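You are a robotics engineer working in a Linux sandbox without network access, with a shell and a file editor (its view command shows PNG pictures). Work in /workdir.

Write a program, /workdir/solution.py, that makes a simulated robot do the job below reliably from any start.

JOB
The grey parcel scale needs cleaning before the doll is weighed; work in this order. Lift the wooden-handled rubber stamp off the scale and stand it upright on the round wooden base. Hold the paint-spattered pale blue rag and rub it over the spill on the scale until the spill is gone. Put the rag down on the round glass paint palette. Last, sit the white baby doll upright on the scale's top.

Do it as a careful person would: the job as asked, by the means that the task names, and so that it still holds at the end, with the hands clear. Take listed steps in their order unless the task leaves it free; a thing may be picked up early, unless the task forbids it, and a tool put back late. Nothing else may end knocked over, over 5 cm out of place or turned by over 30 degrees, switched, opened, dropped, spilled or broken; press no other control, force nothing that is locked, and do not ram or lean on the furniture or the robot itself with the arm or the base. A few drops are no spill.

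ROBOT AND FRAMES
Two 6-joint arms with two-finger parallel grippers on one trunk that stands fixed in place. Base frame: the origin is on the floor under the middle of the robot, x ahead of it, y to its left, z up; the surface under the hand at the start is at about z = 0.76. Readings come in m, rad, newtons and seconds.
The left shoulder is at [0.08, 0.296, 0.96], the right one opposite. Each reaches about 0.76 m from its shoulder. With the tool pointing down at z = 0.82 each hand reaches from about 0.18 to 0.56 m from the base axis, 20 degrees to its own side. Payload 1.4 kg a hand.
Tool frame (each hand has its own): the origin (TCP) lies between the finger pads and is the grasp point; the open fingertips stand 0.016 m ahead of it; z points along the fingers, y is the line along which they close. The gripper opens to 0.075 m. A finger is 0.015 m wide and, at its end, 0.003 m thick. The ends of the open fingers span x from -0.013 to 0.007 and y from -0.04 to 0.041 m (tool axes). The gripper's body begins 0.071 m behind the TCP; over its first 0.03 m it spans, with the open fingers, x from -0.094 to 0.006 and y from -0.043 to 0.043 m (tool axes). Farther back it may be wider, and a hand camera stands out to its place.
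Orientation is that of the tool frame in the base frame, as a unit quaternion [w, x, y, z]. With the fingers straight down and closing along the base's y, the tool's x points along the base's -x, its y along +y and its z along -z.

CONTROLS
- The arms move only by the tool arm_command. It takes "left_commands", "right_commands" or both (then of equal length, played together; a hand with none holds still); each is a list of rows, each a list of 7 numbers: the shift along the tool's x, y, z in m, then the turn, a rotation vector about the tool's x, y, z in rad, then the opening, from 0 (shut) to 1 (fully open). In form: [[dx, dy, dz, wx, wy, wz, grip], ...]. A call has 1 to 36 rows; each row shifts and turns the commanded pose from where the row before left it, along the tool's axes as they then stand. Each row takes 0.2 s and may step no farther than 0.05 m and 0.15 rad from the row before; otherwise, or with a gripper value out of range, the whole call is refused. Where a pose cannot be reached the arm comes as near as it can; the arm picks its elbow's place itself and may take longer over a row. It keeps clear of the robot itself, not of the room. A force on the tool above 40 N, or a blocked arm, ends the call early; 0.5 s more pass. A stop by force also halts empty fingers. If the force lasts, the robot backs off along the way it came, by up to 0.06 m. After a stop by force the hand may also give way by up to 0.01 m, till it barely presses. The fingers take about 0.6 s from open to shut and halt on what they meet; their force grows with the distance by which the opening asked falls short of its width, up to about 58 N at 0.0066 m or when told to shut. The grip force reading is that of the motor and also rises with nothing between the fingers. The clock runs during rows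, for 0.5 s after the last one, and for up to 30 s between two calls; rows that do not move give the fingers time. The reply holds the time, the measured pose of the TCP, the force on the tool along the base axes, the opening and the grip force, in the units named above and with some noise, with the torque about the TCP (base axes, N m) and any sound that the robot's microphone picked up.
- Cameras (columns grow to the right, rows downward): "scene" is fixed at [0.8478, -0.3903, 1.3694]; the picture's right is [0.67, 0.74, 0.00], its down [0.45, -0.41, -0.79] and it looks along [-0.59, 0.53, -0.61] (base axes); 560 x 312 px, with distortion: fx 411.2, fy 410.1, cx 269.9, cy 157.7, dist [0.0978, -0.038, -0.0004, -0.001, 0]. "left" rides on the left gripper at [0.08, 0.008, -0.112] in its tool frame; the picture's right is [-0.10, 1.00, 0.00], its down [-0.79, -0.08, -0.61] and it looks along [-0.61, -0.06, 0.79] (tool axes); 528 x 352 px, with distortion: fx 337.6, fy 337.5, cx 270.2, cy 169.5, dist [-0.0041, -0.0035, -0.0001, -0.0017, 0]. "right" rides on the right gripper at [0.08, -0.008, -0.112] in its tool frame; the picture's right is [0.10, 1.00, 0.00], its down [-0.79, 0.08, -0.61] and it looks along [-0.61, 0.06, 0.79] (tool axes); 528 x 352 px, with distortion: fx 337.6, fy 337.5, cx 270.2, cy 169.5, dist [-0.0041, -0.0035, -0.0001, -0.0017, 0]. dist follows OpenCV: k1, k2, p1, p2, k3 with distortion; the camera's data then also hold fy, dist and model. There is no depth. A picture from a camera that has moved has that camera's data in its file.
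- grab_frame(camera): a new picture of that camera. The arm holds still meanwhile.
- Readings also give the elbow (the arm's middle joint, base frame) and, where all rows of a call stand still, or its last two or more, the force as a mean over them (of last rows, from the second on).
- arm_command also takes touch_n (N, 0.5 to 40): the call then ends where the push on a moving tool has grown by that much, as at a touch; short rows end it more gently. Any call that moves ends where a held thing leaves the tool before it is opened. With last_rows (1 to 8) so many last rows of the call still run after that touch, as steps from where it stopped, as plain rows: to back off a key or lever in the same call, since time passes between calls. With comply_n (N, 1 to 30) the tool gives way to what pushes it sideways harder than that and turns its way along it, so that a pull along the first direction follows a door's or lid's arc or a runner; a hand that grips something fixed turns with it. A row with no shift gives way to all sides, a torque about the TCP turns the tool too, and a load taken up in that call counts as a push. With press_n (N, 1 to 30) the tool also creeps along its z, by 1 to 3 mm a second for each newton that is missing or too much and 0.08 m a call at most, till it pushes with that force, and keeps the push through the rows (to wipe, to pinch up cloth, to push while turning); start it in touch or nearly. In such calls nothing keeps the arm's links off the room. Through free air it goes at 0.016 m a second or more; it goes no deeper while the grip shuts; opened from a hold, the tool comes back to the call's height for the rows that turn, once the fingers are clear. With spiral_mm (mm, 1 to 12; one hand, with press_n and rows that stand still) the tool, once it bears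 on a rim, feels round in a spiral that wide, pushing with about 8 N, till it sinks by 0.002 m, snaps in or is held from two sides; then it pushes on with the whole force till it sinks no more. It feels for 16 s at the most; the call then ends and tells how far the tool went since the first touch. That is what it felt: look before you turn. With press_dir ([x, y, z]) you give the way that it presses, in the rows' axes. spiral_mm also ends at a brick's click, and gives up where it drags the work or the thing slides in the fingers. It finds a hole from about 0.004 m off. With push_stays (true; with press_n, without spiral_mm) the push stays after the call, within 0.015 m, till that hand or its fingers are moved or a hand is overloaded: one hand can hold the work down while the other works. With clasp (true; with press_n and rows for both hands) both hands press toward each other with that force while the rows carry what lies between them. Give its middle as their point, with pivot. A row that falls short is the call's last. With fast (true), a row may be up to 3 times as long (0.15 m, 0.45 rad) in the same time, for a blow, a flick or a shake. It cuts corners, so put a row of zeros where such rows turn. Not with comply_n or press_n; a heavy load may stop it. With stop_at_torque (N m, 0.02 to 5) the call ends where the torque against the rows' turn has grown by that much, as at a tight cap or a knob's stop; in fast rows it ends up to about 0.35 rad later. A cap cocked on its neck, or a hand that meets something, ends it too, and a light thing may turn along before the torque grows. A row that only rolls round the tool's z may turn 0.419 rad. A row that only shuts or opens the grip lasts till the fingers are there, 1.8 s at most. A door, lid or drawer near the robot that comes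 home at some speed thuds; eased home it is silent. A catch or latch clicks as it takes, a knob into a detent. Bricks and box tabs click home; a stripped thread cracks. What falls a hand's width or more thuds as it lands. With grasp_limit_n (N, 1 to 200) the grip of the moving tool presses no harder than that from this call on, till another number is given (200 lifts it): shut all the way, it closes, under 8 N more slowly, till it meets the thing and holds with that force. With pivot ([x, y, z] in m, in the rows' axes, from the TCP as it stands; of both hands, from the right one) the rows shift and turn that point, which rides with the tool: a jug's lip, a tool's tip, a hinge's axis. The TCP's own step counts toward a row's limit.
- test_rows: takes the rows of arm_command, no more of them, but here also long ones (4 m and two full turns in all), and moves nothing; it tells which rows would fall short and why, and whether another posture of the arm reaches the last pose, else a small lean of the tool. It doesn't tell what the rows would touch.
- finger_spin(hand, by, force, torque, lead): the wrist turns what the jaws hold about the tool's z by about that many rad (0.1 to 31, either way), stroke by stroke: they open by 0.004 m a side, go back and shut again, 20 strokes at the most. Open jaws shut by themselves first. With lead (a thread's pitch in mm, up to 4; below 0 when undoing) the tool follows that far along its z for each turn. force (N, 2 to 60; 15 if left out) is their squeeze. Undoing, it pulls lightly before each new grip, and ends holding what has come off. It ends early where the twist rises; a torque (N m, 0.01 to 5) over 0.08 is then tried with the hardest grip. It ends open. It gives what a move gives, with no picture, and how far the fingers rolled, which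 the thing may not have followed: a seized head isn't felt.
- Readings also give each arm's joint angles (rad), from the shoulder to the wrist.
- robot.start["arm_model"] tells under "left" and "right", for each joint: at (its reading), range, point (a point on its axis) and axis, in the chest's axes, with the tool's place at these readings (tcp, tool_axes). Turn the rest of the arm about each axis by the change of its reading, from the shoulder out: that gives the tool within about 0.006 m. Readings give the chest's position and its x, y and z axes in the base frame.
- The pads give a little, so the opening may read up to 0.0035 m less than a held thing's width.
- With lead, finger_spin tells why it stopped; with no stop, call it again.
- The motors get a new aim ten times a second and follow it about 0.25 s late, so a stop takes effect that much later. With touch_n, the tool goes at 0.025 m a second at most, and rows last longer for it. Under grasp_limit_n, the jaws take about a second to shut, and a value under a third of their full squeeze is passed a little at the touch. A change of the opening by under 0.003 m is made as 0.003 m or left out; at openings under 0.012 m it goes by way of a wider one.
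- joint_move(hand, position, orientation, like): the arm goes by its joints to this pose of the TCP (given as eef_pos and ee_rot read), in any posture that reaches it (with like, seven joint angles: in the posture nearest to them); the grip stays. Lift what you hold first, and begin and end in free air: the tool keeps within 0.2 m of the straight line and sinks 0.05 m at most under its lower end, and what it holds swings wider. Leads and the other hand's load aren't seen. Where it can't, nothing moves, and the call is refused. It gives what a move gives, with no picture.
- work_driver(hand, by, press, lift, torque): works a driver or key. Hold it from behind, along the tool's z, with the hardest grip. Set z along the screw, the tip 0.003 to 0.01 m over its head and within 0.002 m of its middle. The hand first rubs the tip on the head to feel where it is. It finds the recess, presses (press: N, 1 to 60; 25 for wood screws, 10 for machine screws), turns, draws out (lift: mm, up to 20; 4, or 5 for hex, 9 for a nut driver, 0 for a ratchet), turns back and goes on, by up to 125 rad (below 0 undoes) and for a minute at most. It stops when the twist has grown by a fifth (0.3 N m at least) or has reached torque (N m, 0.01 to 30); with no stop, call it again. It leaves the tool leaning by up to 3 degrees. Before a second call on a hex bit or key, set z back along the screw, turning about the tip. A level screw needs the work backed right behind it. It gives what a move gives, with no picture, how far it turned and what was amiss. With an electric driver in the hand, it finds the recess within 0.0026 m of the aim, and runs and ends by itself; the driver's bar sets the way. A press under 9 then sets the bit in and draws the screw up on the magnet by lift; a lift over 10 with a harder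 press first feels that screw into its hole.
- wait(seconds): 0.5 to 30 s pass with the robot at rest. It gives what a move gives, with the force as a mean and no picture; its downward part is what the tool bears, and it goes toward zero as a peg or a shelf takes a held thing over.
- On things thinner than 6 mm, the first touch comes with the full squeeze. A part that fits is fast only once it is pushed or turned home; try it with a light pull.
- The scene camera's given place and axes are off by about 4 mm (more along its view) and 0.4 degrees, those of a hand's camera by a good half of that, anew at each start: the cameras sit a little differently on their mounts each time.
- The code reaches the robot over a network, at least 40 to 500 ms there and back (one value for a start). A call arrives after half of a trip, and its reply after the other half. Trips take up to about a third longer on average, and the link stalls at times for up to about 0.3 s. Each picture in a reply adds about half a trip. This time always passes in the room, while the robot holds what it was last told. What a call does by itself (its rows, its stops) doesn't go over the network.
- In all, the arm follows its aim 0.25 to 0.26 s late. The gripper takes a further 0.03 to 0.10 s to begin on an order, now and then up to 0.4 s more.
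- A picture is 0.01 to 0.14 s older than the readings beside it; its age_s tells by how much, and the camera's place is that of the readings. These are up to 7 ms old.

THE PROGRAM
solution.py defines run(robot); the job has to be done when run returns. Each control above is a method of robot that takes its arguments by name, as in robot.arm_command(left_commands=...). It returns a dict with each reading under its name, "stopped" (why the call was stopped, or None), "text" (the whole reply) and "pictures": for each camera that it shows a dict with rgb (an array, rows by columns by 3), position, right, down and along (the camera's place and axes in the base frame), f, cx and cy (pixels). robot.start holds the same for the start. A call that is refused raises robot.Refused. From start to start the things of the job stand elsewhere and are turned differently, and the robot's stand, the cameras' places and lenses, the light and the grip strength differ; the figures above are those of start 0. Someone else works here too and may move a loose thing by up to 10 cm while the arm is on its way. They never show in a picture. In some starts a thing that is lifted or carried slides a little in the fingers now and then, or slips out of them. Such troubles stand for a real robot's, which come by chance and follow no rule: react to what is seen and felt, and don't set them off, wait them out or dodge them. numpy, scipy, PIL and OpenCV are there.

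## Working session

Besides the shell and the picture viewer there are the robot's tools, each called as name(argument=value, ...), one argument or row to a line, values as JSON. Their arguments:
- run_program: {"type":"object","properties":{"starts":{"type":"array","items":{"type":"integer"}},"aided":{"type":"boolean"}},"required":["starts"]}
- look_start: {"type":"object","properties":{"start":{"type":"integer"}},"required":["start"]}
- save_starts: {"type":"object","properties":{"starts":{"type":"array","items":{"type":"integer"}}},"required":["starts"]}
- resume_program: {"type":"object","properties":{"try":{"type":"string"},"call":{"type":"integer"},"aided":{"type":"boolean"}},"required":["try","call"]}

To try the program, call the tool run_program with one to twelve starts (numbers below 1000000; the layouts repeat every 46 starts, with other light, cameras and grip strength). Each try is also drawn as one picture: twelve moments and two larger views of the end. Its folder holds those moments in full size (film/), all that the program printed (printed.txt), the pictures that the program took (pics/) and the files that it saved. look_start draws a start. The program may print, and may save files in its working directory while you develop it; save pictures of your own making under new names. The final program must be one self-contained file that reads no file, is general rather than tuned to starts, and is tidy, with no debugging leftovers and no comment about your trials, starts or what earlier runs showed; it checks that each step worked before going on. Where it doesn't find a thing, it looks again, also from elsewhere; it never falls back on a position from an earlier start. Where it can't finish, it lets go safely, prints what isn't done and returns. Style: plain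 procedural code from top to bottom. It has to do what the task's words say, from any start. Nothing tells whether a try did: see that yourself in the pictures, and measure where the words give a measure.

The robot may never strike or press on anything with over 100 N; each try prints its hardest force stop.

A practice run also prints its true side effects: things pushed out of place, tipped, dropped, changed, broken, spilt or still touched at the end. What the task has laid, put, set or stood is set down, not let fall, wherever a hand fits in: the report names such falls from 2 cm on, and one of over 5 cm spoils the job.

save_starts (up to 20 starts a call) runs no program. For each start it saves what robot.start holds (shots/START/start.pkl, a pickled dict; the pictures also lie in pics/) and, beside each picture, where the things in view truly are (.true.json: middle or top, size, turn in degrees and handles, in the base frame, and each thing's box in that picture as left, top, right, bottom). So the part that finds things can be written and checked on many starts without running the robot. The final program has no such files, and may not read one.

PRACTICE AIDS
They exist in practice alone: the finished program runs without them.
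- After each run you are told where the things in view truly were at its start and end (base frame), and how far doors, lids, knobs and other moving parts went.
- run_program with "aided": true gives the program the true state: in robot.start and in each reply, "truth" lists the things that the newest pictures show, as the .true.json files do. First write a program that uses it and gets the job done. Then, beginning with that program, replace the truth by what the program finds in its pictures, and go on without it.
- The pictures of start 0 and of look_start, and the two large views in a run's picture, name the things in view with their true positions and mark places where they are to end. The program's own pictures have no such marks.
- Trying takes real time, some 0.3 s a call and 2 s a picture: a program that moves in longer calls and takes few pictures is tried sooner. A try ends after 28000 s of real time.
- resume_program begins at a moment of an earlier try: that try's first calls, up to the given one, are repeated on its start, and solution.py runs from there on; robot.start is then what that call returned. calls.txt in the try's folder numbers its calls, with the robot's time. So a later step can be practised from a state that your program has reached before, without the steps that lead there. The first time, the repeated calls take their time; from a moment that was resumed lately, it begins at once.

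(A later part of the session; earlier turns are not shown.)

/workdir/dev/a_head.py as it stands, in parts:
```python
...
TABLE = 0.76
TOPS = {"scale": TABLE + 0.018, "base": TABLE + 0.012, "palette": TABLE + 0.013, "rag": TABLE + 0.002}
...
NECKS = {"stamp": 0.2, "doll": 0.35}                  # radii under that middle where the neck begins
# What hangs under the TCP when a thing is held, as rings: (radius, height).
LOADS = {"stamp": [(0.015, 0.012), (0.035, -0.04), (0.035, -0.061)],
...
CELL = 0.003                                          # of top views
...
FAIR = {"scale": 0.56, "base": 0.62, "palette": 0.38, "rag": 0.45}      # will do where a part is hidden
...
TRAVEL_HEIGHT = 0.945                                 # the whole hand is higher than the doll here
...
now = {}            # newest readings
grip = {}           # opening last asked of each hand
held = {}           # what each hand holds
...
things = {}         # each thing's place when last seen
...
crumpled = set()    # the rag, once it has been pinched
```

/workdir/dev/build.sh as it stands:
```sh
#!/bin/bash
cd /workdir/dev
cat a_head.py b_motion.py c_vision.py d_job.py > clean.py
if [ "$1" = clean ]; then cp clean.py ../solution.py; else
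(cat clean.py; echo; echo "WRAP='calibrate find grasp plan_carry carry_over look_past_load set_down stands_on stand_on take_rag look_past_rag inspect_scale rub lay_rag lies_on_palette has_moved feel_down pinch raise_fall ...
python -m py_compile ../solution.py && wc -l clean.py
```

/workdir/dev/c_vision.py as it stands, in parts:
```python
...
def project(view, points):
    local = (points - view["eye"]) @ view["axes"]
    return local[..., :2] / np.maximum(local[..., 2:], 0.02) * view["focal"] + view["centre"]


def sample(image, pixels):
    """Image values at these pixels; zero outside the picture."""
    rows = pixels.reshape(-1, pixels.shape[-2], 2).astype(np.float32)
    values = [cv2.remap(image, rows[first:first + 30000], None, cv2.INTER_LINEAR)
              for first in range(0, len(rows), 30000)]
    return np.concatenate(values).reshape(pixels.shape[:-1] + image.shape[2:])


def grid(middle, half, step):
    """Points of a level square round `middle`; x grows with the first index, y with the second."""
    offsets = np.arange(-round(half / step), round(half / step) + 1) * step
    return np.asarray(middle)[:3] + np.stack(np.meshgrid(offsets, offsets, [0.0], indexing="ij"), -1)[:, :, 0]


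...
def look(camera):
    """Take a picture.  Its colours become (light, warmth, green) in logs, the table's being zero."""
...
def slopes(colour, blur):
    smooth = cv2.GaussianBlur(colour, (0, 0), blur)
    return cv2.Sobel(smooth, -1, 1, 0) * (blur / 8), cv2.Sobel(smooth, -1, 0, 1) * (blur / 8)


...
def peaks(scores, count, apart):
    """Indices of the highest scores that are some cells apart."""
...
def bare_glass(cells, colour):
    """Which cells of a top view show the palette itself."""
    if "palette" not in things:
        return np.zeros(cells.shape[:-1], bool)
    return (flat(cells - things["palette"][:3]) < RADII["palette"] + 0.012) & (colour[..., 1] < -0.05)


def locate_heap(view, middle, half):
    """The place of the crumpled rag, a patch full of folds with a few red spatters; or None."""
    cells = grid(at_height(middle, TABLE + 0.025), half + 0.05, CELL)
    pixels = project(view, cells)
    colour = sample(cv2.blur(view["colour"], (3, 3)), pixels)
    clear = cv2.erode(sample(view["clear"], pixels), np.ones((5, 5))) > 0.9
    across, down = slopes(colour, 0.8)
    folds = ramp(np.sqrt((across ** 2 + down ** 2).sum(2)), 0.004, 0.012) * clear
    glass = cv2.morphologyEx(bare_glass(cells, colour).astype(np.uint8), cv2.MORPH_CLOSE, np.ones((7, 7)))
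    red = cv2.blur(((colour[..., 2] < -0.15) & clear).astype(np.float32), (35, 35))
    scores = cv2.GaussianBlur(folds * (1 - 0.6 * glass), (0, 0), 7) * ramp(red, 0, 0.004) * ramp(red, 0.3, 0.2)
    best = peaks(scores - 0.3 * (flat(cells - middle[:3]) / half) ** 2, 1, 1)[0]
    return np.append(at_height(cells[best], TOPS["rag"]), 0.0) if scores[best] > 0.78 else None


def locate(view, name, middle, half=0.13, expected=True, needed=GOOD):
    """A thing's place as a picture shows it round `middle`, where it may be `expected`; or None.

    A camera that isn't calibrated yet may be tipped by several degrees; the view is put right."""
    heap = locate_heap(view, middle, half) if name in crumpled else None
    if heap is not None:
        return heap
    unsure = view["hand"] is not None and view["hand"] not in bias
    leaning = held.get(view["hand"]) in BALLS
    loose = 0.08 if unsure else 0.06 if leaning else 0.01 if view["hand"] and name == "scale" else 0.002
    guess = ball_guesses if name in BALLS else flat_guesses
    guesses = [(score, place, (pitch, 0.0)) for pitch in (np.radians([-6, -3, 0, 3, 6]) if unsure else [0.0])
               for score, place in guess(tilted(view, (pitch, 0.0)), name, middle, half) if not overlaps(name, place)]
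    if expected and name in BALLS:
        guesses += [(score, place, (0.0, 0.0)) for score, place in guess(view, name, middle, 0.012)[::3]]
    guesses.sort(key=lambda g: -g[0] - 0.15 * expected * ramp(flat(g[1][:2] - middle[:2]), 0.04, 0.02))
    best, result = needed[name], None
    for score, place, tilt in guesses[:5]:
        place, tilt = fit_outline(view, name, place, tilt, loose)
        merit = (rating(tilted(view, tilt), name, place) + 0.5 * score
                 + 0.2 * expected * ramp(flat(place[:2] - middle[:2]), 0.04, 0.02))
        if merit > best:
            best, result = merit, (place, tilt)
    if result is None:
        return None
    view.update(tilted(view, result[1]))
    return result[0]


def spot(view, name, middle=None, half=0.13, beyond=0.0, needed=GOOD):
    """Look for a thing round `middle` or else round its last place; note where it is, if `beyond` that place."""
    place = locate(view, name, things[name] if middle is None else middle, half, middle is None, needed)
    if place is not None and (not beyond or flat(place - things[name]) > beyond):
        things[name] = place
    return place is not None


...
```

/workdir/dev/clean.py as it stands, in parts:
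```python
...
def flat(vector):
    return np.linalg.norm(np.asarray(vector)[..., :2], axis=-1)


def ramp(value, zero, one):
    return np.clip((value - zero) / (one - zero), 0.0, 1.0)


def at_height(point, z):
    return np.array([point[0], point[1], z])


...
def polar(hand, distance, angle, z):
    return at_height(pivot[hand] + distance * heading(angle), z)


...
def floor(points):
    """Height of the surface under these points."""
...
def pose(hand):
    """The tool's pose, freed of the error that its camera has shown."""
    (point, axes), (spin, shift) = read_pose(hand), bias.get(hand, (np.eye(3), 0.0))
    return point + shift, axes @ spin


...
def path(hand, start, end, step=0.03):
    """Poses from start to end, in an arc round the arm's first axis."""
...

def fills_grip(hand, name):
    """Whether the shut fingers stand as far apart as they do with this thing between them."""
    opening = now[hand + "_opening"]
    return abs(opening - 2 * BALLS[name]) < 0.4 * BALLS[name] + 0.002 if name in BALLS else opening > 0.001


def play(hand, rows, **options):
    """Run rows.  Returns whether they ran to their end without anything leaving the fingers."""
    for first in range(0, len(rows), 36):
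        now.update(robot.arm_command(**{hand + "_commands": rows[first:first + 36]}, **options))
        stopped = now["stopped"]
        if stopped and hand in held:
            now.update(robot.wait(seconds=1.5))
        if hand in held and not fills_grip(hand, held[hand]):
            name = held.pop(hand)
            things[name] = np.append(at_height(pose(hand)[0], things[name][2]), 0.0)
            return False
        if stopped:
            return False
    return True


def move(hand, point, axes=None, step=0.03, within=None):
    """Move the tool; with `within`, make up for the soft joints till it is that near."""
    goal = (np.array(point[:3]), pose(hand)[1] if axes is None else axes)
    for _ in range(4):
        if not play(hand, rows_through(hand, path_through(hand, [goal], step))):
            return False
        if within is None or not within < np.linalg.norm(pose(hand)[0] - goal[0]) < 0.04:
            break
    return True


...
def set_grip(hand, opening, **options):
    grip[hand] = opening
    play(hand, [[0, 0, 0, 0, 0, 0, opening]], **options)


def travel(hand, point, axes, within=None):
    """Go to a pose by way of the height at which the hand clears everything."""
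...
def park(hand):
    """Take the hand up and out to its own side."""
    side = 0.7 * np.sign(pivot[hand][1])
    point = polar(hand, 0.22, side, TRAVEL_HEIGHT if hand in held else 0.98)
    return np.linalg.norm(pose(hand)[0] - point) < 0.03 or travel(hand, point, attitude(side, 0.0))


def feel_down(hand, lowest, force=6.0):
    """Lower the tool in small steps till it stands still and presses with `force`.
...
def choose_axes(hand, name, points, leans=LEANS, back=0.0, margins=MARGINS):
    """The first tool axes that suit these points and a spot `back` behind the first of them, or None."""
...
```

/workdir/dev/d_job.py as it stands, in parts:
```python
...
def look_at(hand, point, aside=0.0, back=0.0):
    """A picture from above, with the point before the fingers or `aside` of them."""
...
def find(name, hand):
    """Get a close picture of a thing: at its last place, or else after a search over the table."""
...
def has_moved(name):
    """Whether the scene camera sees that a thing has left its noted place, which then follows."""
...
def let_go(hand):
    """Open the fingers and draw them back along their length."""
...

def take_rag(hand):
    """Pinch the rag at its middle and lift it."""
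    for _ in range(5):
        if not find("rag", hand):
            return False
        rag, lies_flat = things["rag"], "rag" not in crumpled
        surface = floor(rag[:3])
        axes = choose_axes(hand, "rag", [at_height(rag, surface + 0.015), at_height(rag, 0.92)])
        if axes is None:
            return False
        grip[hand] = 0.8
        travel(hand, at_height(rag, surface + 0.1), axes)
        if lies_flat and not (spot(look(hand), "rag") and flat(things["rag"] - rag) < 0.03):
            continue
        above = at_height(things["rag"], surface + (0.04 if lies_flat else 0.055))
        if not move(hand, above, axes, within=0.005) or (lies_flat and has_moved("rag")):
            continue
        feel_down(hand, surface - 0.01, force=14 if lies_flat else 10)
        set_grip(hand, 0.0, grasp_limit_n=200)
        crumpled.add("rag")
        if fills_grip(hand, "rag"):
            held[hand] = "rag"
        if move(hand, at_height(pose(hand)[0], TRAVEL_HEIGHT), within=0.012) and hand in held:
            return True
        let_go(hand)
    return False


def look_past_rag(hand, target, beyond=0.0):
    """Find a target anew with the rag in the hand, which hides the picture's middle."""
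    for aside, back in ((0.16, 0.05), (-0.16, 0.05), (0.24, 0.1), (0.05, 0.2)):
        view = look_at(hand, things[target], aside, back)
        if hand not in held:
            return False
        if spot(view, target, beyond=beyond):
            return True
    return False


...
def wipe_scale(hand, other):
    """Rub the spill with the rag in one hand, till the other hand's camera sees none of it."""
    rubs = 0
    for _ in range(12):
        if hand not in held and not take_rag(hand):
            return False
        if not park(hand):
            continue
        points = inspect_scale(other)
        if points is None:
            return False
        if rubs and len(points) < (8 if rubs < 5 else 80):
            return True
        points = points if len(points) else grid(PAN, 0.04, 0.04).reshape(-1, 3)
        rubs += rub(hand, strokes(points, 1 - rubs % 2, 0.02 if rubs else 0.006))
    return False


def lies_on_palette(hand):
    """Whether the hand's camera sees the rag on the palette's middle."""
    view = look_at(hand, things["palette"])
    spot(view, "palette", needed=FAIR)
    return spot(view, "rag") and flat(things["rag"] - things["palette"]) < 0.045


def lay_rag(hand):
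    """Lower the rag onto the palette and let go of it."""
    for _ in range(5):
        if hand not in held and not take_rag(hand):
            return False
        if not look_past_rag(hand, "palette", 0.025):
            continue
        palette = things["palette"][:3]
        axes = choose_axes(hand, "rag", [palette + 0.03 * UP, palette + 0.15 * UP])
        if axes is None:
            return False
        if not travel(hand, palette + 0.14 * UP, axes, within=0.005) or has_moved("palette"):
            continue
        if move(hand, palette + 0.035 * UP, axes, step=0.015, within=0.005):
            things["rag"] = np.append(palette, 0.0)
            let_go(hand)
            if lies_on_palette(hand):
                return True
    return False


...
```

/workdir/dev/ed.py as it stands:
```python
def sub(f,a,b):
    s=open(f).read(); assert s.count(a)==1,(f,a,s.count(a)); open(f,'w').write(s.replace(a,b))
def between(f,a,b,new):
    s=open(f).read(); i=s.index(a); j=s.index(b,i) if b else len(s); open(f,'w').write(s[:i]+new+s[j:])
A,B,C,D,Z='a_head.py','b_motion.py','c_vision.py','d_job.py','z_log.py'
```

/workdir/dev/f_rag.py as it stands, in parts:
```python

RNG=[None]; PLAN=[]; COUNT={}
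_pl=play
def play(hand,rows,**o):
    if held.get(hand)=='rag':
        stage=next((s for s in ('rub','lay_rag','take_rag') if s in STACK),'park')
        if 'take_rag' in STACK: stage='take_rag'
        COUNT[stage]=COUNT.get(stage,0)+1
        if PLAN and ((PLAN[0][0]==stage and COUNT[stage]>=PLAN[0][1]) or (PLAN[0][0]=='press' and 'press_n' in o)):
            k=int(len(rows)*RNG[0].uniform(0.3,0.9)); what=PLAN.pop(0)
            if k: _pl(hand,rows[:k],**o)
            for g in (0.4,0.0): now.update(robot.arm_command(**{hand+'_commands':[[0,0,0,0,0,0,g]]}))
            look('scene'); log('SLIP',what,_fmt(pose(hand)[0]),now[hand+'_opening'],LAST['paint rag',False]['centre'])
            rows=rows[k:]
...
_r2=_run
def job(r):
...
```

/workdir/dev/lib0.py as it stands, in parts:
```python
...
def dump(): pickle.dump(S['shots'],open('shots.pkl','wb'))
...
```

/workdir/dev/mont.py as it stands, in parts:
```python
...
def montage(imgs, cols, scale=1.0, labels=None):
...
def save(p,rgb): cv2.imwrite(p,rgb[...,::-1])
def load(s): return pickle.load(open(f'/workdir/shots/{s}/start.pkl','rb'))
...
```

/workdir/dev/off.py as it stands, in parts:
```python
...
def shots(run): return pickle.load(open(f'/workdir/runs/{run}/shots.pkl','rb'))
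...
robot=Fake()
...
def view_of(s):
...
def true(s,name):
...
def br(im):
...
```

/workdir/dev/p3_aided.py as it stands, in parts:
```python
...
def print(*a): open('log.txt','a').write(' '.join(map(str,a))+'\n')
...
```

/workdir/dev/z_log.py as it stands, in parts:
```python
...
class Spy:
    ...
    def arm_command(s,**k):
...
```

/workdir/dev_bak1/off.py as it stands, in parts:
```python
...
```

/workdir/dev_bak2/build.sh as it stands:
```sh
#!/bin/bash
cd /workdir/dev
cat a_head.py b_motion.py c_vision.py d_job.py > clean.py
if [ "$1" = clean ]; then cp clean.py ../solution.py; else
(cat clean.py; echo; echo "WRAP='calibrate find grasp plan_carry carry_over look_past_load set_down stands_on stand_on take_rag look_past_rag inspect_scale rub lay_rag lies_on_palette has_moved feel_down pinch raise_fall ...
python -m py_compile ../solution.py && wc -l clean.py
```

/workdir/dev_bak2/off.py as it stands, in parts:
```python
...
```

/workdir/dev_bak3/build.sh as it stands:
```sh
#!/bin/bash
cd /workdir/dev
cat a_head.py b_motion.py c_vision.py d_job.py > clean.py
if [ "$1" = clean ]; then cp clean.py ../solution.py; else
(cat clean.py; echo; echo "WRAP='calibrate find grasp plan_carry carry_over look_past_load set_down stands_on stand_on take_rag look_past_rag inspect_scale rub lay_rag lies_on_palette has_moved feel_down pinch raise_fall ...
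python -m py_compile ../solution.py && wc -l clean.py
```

View /workdir/dev/m2.png

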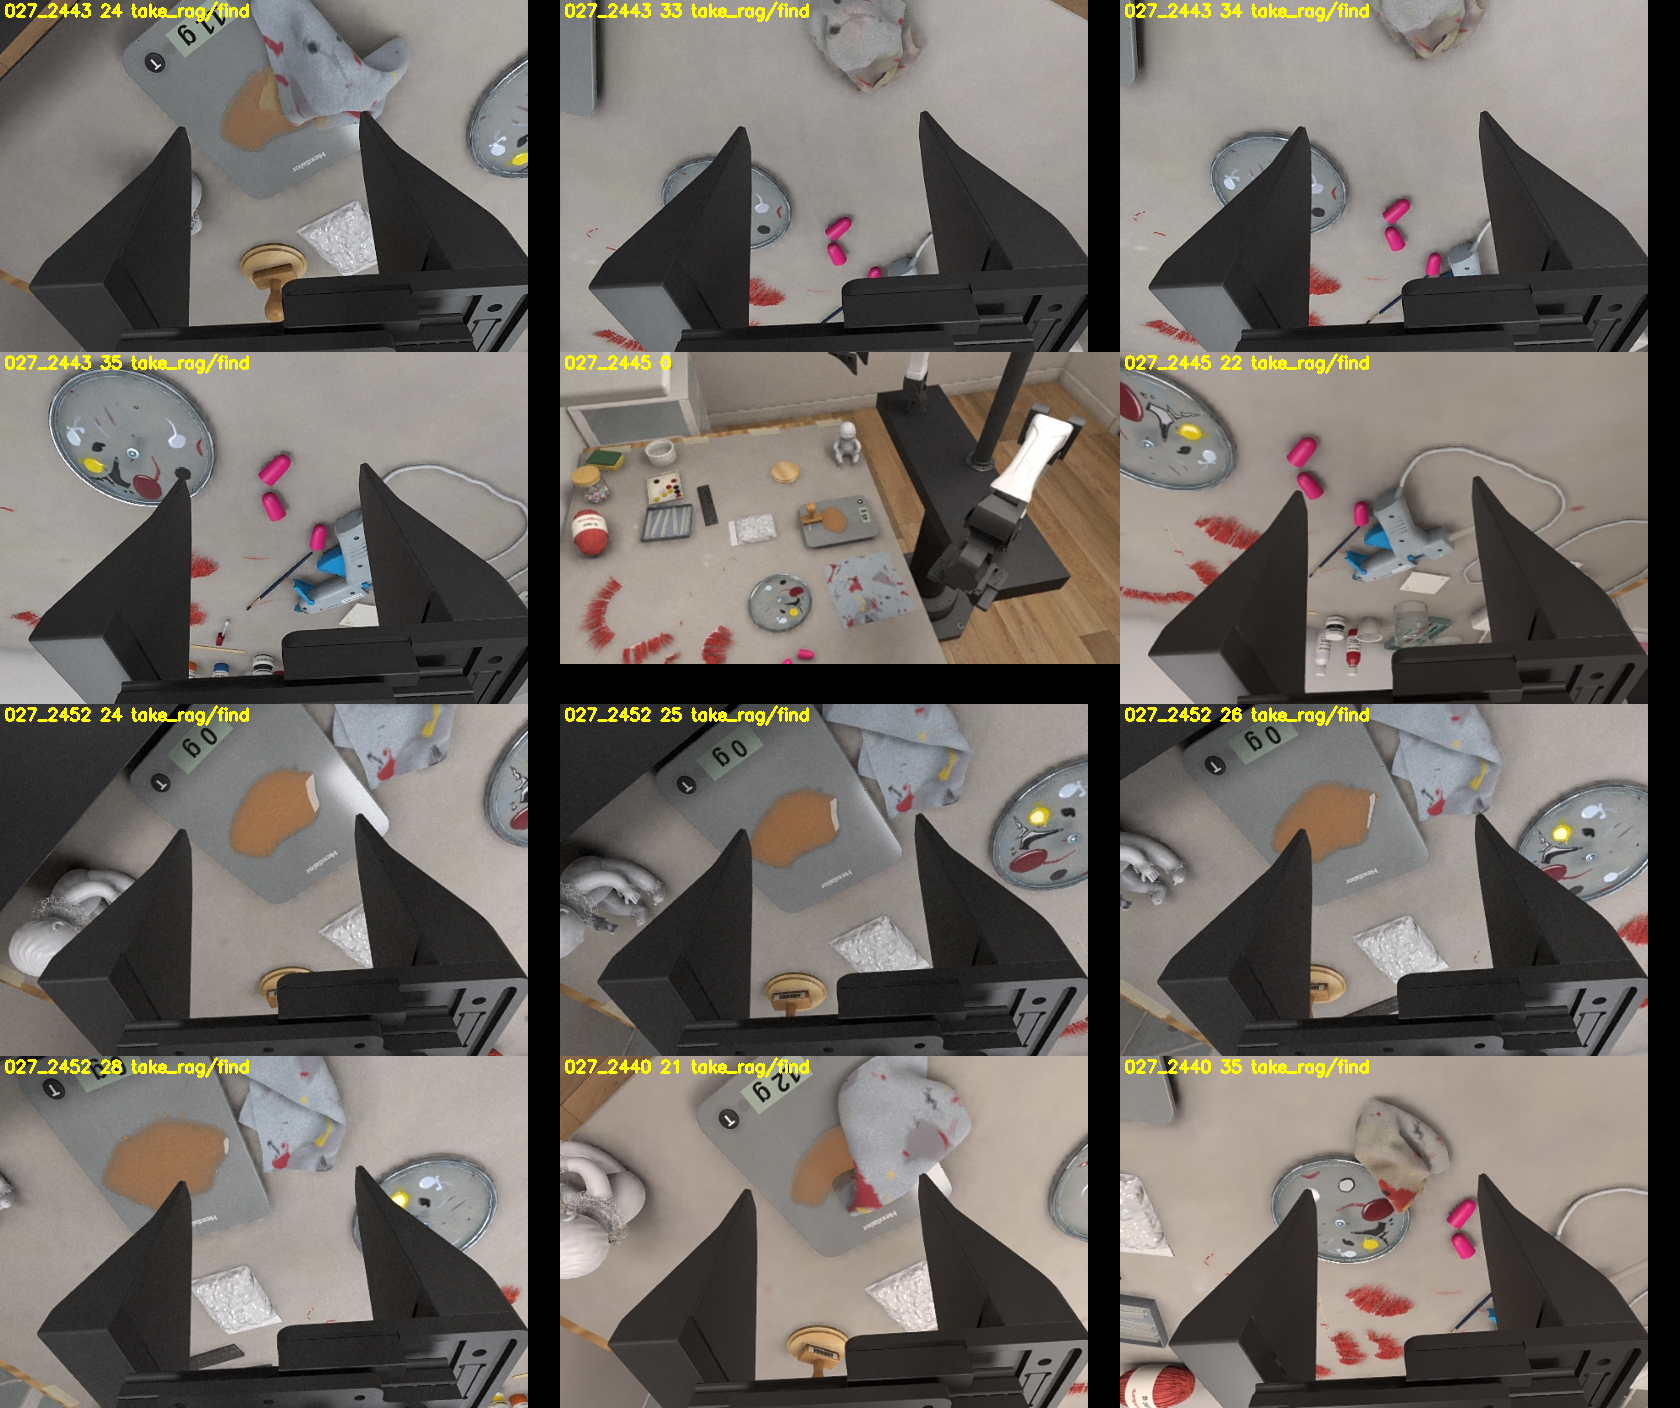

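```bash
cd /workdir/dev; cat > t_hp.py <<'EOF'
exec(open('/workdir/dev/off.py').read())
import os
D=[]
for d in sorted(glob.glob('/workdir/runs/0*')):
    if not os.path.exists(d+'/shots.pkl'): continue
    run=os.path.basename(d)
    if run[:3] not in ('026','027','028') and run[:3]>'012': continue
    try: S=shots(run)
    except Exception: continue
    for i,s in enumerate(S):
        if s.get('cam')!='left' or s.get('held') or 'rag' not in s.get('crumpled',s.get('handled',())) or 'tints' not in s: continue
        T=true(s,'rag')
        if T is None or T[2]<0.7: continue
        if run in('027_start2443',) and i>35: continue
        v=view_of(s)
        px=project(v,T); 
        if not(0<px[0]<528 and -20<px[1]<300): continue
        D.append((run,i,s,T))
pickle.dump(D,open('heaps.pkl','wb')); print(len(D))
ims=[];labs=[]
for run,i,s,T in D:
    v=view_of(s); cells=grid(at_height(T,TABLE+0.025),0.13,0.0015); px=project(v,cells)
    im=sample(s['pic']['rgb'].astype(np.float32),px)*(0.3+0.7*sample(v['clear'],px)[...,None])
    ims.append(br(im)); labs.append(f'{run[-4:]} {i}')
save('m1.png',montage(ims,9,1.0,labs))
EOF
python t_hp.py
```

```text
30
```

View /workdir/dev/m1.png

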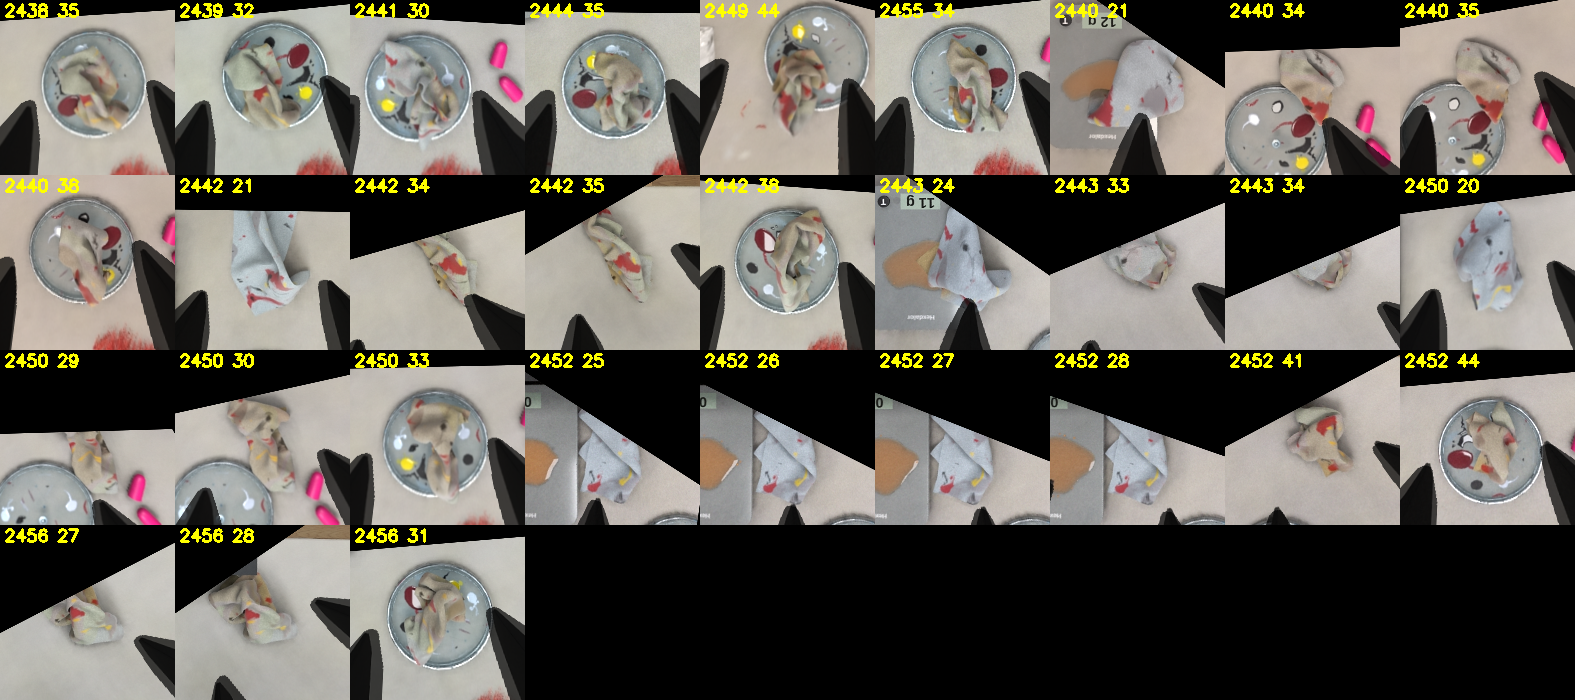

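```bash
cd /workdir/dev; cat > t_hp2.py <<'EOF'
exec(open('/workdir/dev/off.py').read())
D=pickle.load(open('heaps.pkl','rb'))
def heap(view, middle, P):
    half=P['half']
    cells = grid(at_height(middle, TABLE + 0.025), half + 0.05, CELL)
    pixels = project(view, cells)
    colour = sample(cv2.blur(view["colour"], (3, 3)), pixels)
    clear = cv2.erode(sample(view["clear"], pixels), np.ones((5, 5))) > 0.9
    across, down = slopes(colour, 0.8)
    folds = ramp(np.sqrt((across ** 2 + down ** 2).sum(2)), *P['f']) * clear
    glass = cv2.morphologyEx(bare_glass(cells, colour).astype(np.uint8), cv2.MORPH_CLOSE, np.ones((7, 7)))
    vivid = cv2.dilate((((colour[...,2]<P['pink'])&(colour[...,1]<P['pw']*-colour[...,2]))|(colour[...,1]<-0.7)).astype(np.uint8),np.ones((7,7)))
    share = cv2.GaussianBlur(clear.astype(np.float32), (0, 0), P['s'])
    scores = cv2.GaussianBlur(folds * (1 - 0.6 * glass)*(1-vivid), (0, 0), P['s']) / np.maximum(share, P['min'])
    if P['red']:
        red = cv2.blur(((colour[..., 2] < -0.15) & clear).astype(np.float32), (35, 35))
        scores = scores*(1-P['red']+P['red']*ramp(red, 0, 0.004))
    best = peaks(scores - P['k'] * (flat(cells - middle[:3]) / 0.1) ** 2 - (flat(cells - middle[:3])>half), 1, 1)[0]
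    return cells[best], scores[best]
V=[(run,i,view_of(s),dict(things),T) for run,i,s,T in D]
# views without a heap: the same camera before the rag was touched
N=[]
for run in ('026_start2438','026_start2441','026_start2449','027_start2445','027_start2447','027_start2443'):
    for i,s in enumerate(shots(run)):
        if s['cam']=='left' and not s['held'] and 'palette' in s['things'] and 'rag' not in s['crumpled'] and s['tag'].endswith('find') and 'take_rag' not in s['tag']:
            N.append((run,i,view_of(s),dict(things),true(s,'rag')))
def test(**k):
    P=dict(half=0.1,f=(0.004,0.012),pink=-9,pw=0,s=7,min=1,red=0,k=0.18); P.update(k)
    rng=np.random.default_rng(0); E=[];S=[]
    for run,i,v,th,T in V:
        things.clear(); things.update(th)
        for _ in range(4):
            p,sc=heap(v,T+np.append(rng.normal(0,0.025,2),0),P); E.append(flat(p-T)); S.append(sc)
    F=[]
    for run,i,v,th,T in N:
        things.clear(); things.update(th)
        for n in ('scale','palette'):
            if sample(v['clear'],project(v,th[n][None,:3]))[0]>0.5:
                for _ in range(3): F.append(heap(v,th[n][:3]+np.append(rng.normal(0,0.02,2),0),P)[1])
    print(k,'err',(1e3*np.percentile(E,[50,90,97,100])).round(),'score',np.percentile(S,[0,3,10,50]).round(2),'false',np.percentile(F,[50,90,100]).round(2))
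if __name__=='__main__':
    test(); test(red=1); test(min=0.6); test(min=0.6,s=9); test(min=0.6,s=9,f=(0.003,0.008)); test(min=0.6,s=9,f=(0.002,0.006)); test(min=0.5,s=11,f=(0.003,0.008)); test(min=0.6,s=9,f=(0.003,0.008),k=0.4); test(min=0.6,s=9,f=(0.003,0.008),red=0.3,k=0.3)
EOF
python t_hp2.py
```

```text
{} err [21. 52. 59. 62.] score [0.76 0.79 0.87 0.92] false [0.84 0.93 0.93]
{'red': 1} err [21. 52. 59. 62.] score [0.   0.25 0.84 0.92] false [0.6  0.84 0.87]
{'min': 0.6} err [23. 46. 53. 62.] score [0.84 0.84 0.88 0.94] false [0.9  0.97 0.98]
{'min': 0.6, 's': 9} err [19. 40. 48. 59.] score [0.79 0.8  0.83 0.88] false [0.84 0.93 0.97]
{'min': 0.6, 's': 9, 'f': (0.003, 0.008)} err [19. 38. 48. 62.] score [0.81 0.83 0.84 0.93] false [0.88 0.96 0.98]
{'min': 0.6, 's': 9, 'f': (0.002, 0.006)} err [19. 40. 56. 88.] score [0.82 0.84 0.84 0.95] false [0.92 0.98 0.99]
{'min': 0.5, 's': 11, 'f': (0.003, 0.008)} err [18. 37. 48. 62.] score [0.75 0.77 0.78 0.89] false [0.84 0.94 0.97]
{'min': 0.6, 's': 9, 'f': (0.003, 0.008), 'k': 0.4} err [20. 38. 48. 57.] score [0.75 0.81 0.82 0.92] false [0.84 0.94 0.98]
{'min': 0.6, 's': 9, 'f': (0.003, 0.008), 'red': 0.3, 'k': 0.3} err [20. 36. 45. 57.] score [0.62 0.72 0.82 0.92] false [0.63 0.91 0.93]
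```

```bash
cd /workdir/dev; cat > /tmp/e.py <<'EOF'
exec(open('ed.py').read())
between(B,"def fills_grip(hand, name):","def move(",'''def fills_grip(hand, name):
    """Whether the shut fingers stand as far apart as they do with this thing between them."""
    narrowest, widest = GRIPS[name]
    return narrowest < now[hand + "_opening"] < widest


def has_lost(hand):
    """Whether a thing has left the fingers; it is then noted as being under them."""
    if hand not in held or fills_grip(hand, held[hand]):
        return False
    name = held.pop(hand)
    things[name] = np.append(at_height(pose(hand)[0], things[name][2]), 0.0)
    return True


def play(hand, rows, **options):
    """Run rows.  Returns whether they ran to their end without anything leaving the fingers."""
    for first in range(0, len(rows), 36):
        if has_lost(hand):
            return False
        now.update(robot.arm_command(**{hand + "_commands": rows[first:first + 36]}, **options))
        stopped = now["stopped"]
        if stopped and hand in held:
            now.update(robot.wait(seconds=1.5))
        if has_lost(hand) or stopped:
            return False
    return True


''')
sub(A,'''# What hangs under''','''GRIPS = {"stamp": (0.023, 0.039), "doll": (0.044, 0.070), "rag": (0.001, 0.011)}      # openings when held
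# What hangs under''')
sub(B,"point = polar(hand, 0.22, side, TRAVEL_HEIGHT if hand in held else 0.98)","point = polar(hand, 0.22, side, 0.98)")
between(C,"def locate_heap(","def locate(",'''def locate_heap(view, middle):
    """The place of the crumpled rag close to `middle`, a patch full of folds with a few red spatters; or None."""
    cells = grid(at_height(middle, TABLE + 0.025), 0.15, CELL)
    pixels = project(view, cells)
    colour = sample(cv2.blur(view["colour"], (3, 3)), pixels)
    clear = (cv2.erode(sample(view["clear"], pixels), np.ones((5, 5))) > 0.9).astype(np.float32)
    across, down = slopes(colour, 0.8)
    glass = cv2.morphologyEx(bare_glass(cells, colour).astype(np.uint8), cv2.MORPH_CLOSE, np.ones((7, 7)))
    folds = ramp(np.sqrt((across ** 2 + down ** 2).sum(2)), 0.003, 0.008) * clear * (1 - 0.6 * glass)
    red = ramp(cv2.blur((colour[..., 2] < -0.15) * clear, (35, 35)), 0, 0.004)
    scores = cv2.GaussianBlur(folds, (0, 0), 9) / np.maximum(cv2.GaussianBlur(clear, (0, 0), 9), 0.6)
    scores = scores * (0.7 + 0.3 * red) - 0.3 * (flat(cells - middle[:3]) / 0.1) ** 2
    best = peaks(scores, 1, 1)[0]
    return np.append(at_height(cells[best], TOPS["rag"]), 0.0) if scores[best] > 0.55 else None


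''')
sub(C,'''    heap = locate_heap(view, middle, half) if name in crumpled else None
    if heap is not None:
        return heap
''','')
between(D,"def take_rag(hand):","def look_past_rag",'''def find_heap(hand):
    """Look for the crumpled rag where the fingers left it, from several sides if need be."""
    for aside, back in ((0.0, 0.0), (0.07, 0.06), (-0.07, 0.06), (0.0, -0.06)):
        view = look_at(hand, things["rag"], aside, back)
        heap = locate_heap(view, things["rag"])
        if heap is not None:
            things["rag"] = heap
            return view
    return None


def take_rag(hand):
    """Pinch the rag at its middle and lift it."""
    for _ in range(5):
        lies_flat = "rag" not in crumpled or not find_heap(hand)
        if lies_flat and not find("rag", hand):
            return False
        rag = things["rag"]
        surface = floor(rag[:3])
        axes = choose_axes(hand, "rag", [at_height(rag, surface + 0.015), at_height(rag, 0.92)])
        if axes is None:
            return False
        grip[hand] = 0.8
        travel(hand, at_height(rag, surface + 0.1), axes)
        if lies_flat and not (spot(look(hand), "rag") and flat(things["rag"] - rag) < 0.03):
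            continue
        above = at_height(things["rag"], surface + (0.04 if lies_flat else 0.055))
        if not move(hand, above, axes, within=0.005) or (lies_flat and has_moved("rag")):
            continue
        feel_down(hand, surface - 0.01, force=14 if lies_flat else 10)
        set_grip(hand, 0.0, grasp_limit_n=200)
        crumpled.add("rag")
        if fills_grip(hand, "rag"):
            held[hand] = "rag"
            move(hand, at_height(pose(hand)[0], TRAVEL_HEIGHT), within=0.012)
        if hand in held:
            return True
        let_go(hand)
    return False


''')
sub(D,'''    rubs = 0
    for _ in range(12):
        if hand not in held and not take_rag(hand):
            return False
        if not park(hand):
            continue
''','''    if not take_rag(hand):
        return False
    waiting, rubs = pose(hand), 0               # over the rag's old place, where the table is free
    for _ in range(12):
        if hand not in held and not take_rag(hand):
            return False
        if not travel(hand, *waiting):
            continue
''')
between(D,"def lies_on_palette(hand):","def lay_rag",'''def lies_on_palette(hand):
    """Whether the hand's camera sees the rag on the palette's middle."""
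    view = find_heap(hand)
    return bool(view) and spot(view, "palette", needed=FAIR) and flat(things["rag"] - things["palette"]) < 0.045


''')
EOF
python /tmp/e.py; ./build.sh; cat > t_hp3.py <<'EOF'
exec(open('/workdir/dev/off.py').read())
D=pickle.load(open('heaps.pkl','rb')); rng=np.random.default_rng(0); E=[]
for run,i,s,T in D:
    v=view_of(s); e=[]
    for _ in range(6):
        p=locate_heap(v,np.append(T+np.append(rng.normal(0,0.025,2),0),0)); e.append(-1 if p is None else round(1e3*flat(p[:3]-T)))
    E+=e
    if min(e)<0 or max(e)>40: print(run,i,e)
print(np.percentile(E,[50,90,97,100]))
import os
for d in sorted(glob.glob('/workdir/runs/01[34]_*'))+sorted(glob.glob('/workdir/runs/026_*')):
    run=os.path.basename(d)
    for i,s in enumerate(shots(run)):
        if s['tag']=='lay_rag/lies_on_palette':
            v=view_of(s); p=locate_heap(v,things['rag']); ok=spot(v,'palette',needed=FAIR)
            print(run[-4:],ok,None if p is None else round(1e3*flat(p-things['palette'])),end=' | ')
EOF
python t_hp3.py
```

```text
1086 clean.py
026_start2455 34 [13, 33, 21, 41, 13, 21]
027_start2440 21 [44, 56, 46, 47, 38, 39]
027_start2442 35 [20, 54, 27, 24, 39, 30]
027_start2443 24 [32, 21, 15, 10, 43, 44]
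027_start2450 30 [22, 29, 37, 43, 46, 47]
027_start2452 25 [57, 36, 27, 38, 19, 19]
027_start2452 26 [31, 21, 19, 62, 31, 23]
[19.   38.   46.63 62.  ]
t104 True 9 | t151 True 2 | t198 True 4 | t245 True 9 | t292 True 19 | t339 True 12 | t386 True 21 | t433 True 43 | t470 True 17 | rt57 True 17 | 1208 True 20 | 1301 True 12 | t506 True 7 | t553 True 11 | t600 True 22 | t647 True 5 | t694 True 7 | t741 True 25 | t788 True 11 | t835 True 11 | t882 True 18 | t929 True 26 | 2438 True 11 | 2439 True 29 | 2441 True 36 | 2444 True 11 | 2449 True 59 | 2455 True 19 | 
```

```bash
cd /workdir/dev; sed -i 's/flat(things\["rag"\] - things\["palette"\]) < 0.045/flat(things["rag"] - things["palette"]) < 0.05/' d_job.py; ./build.sh f_rag.py
```

```text
1086 clean.py
```

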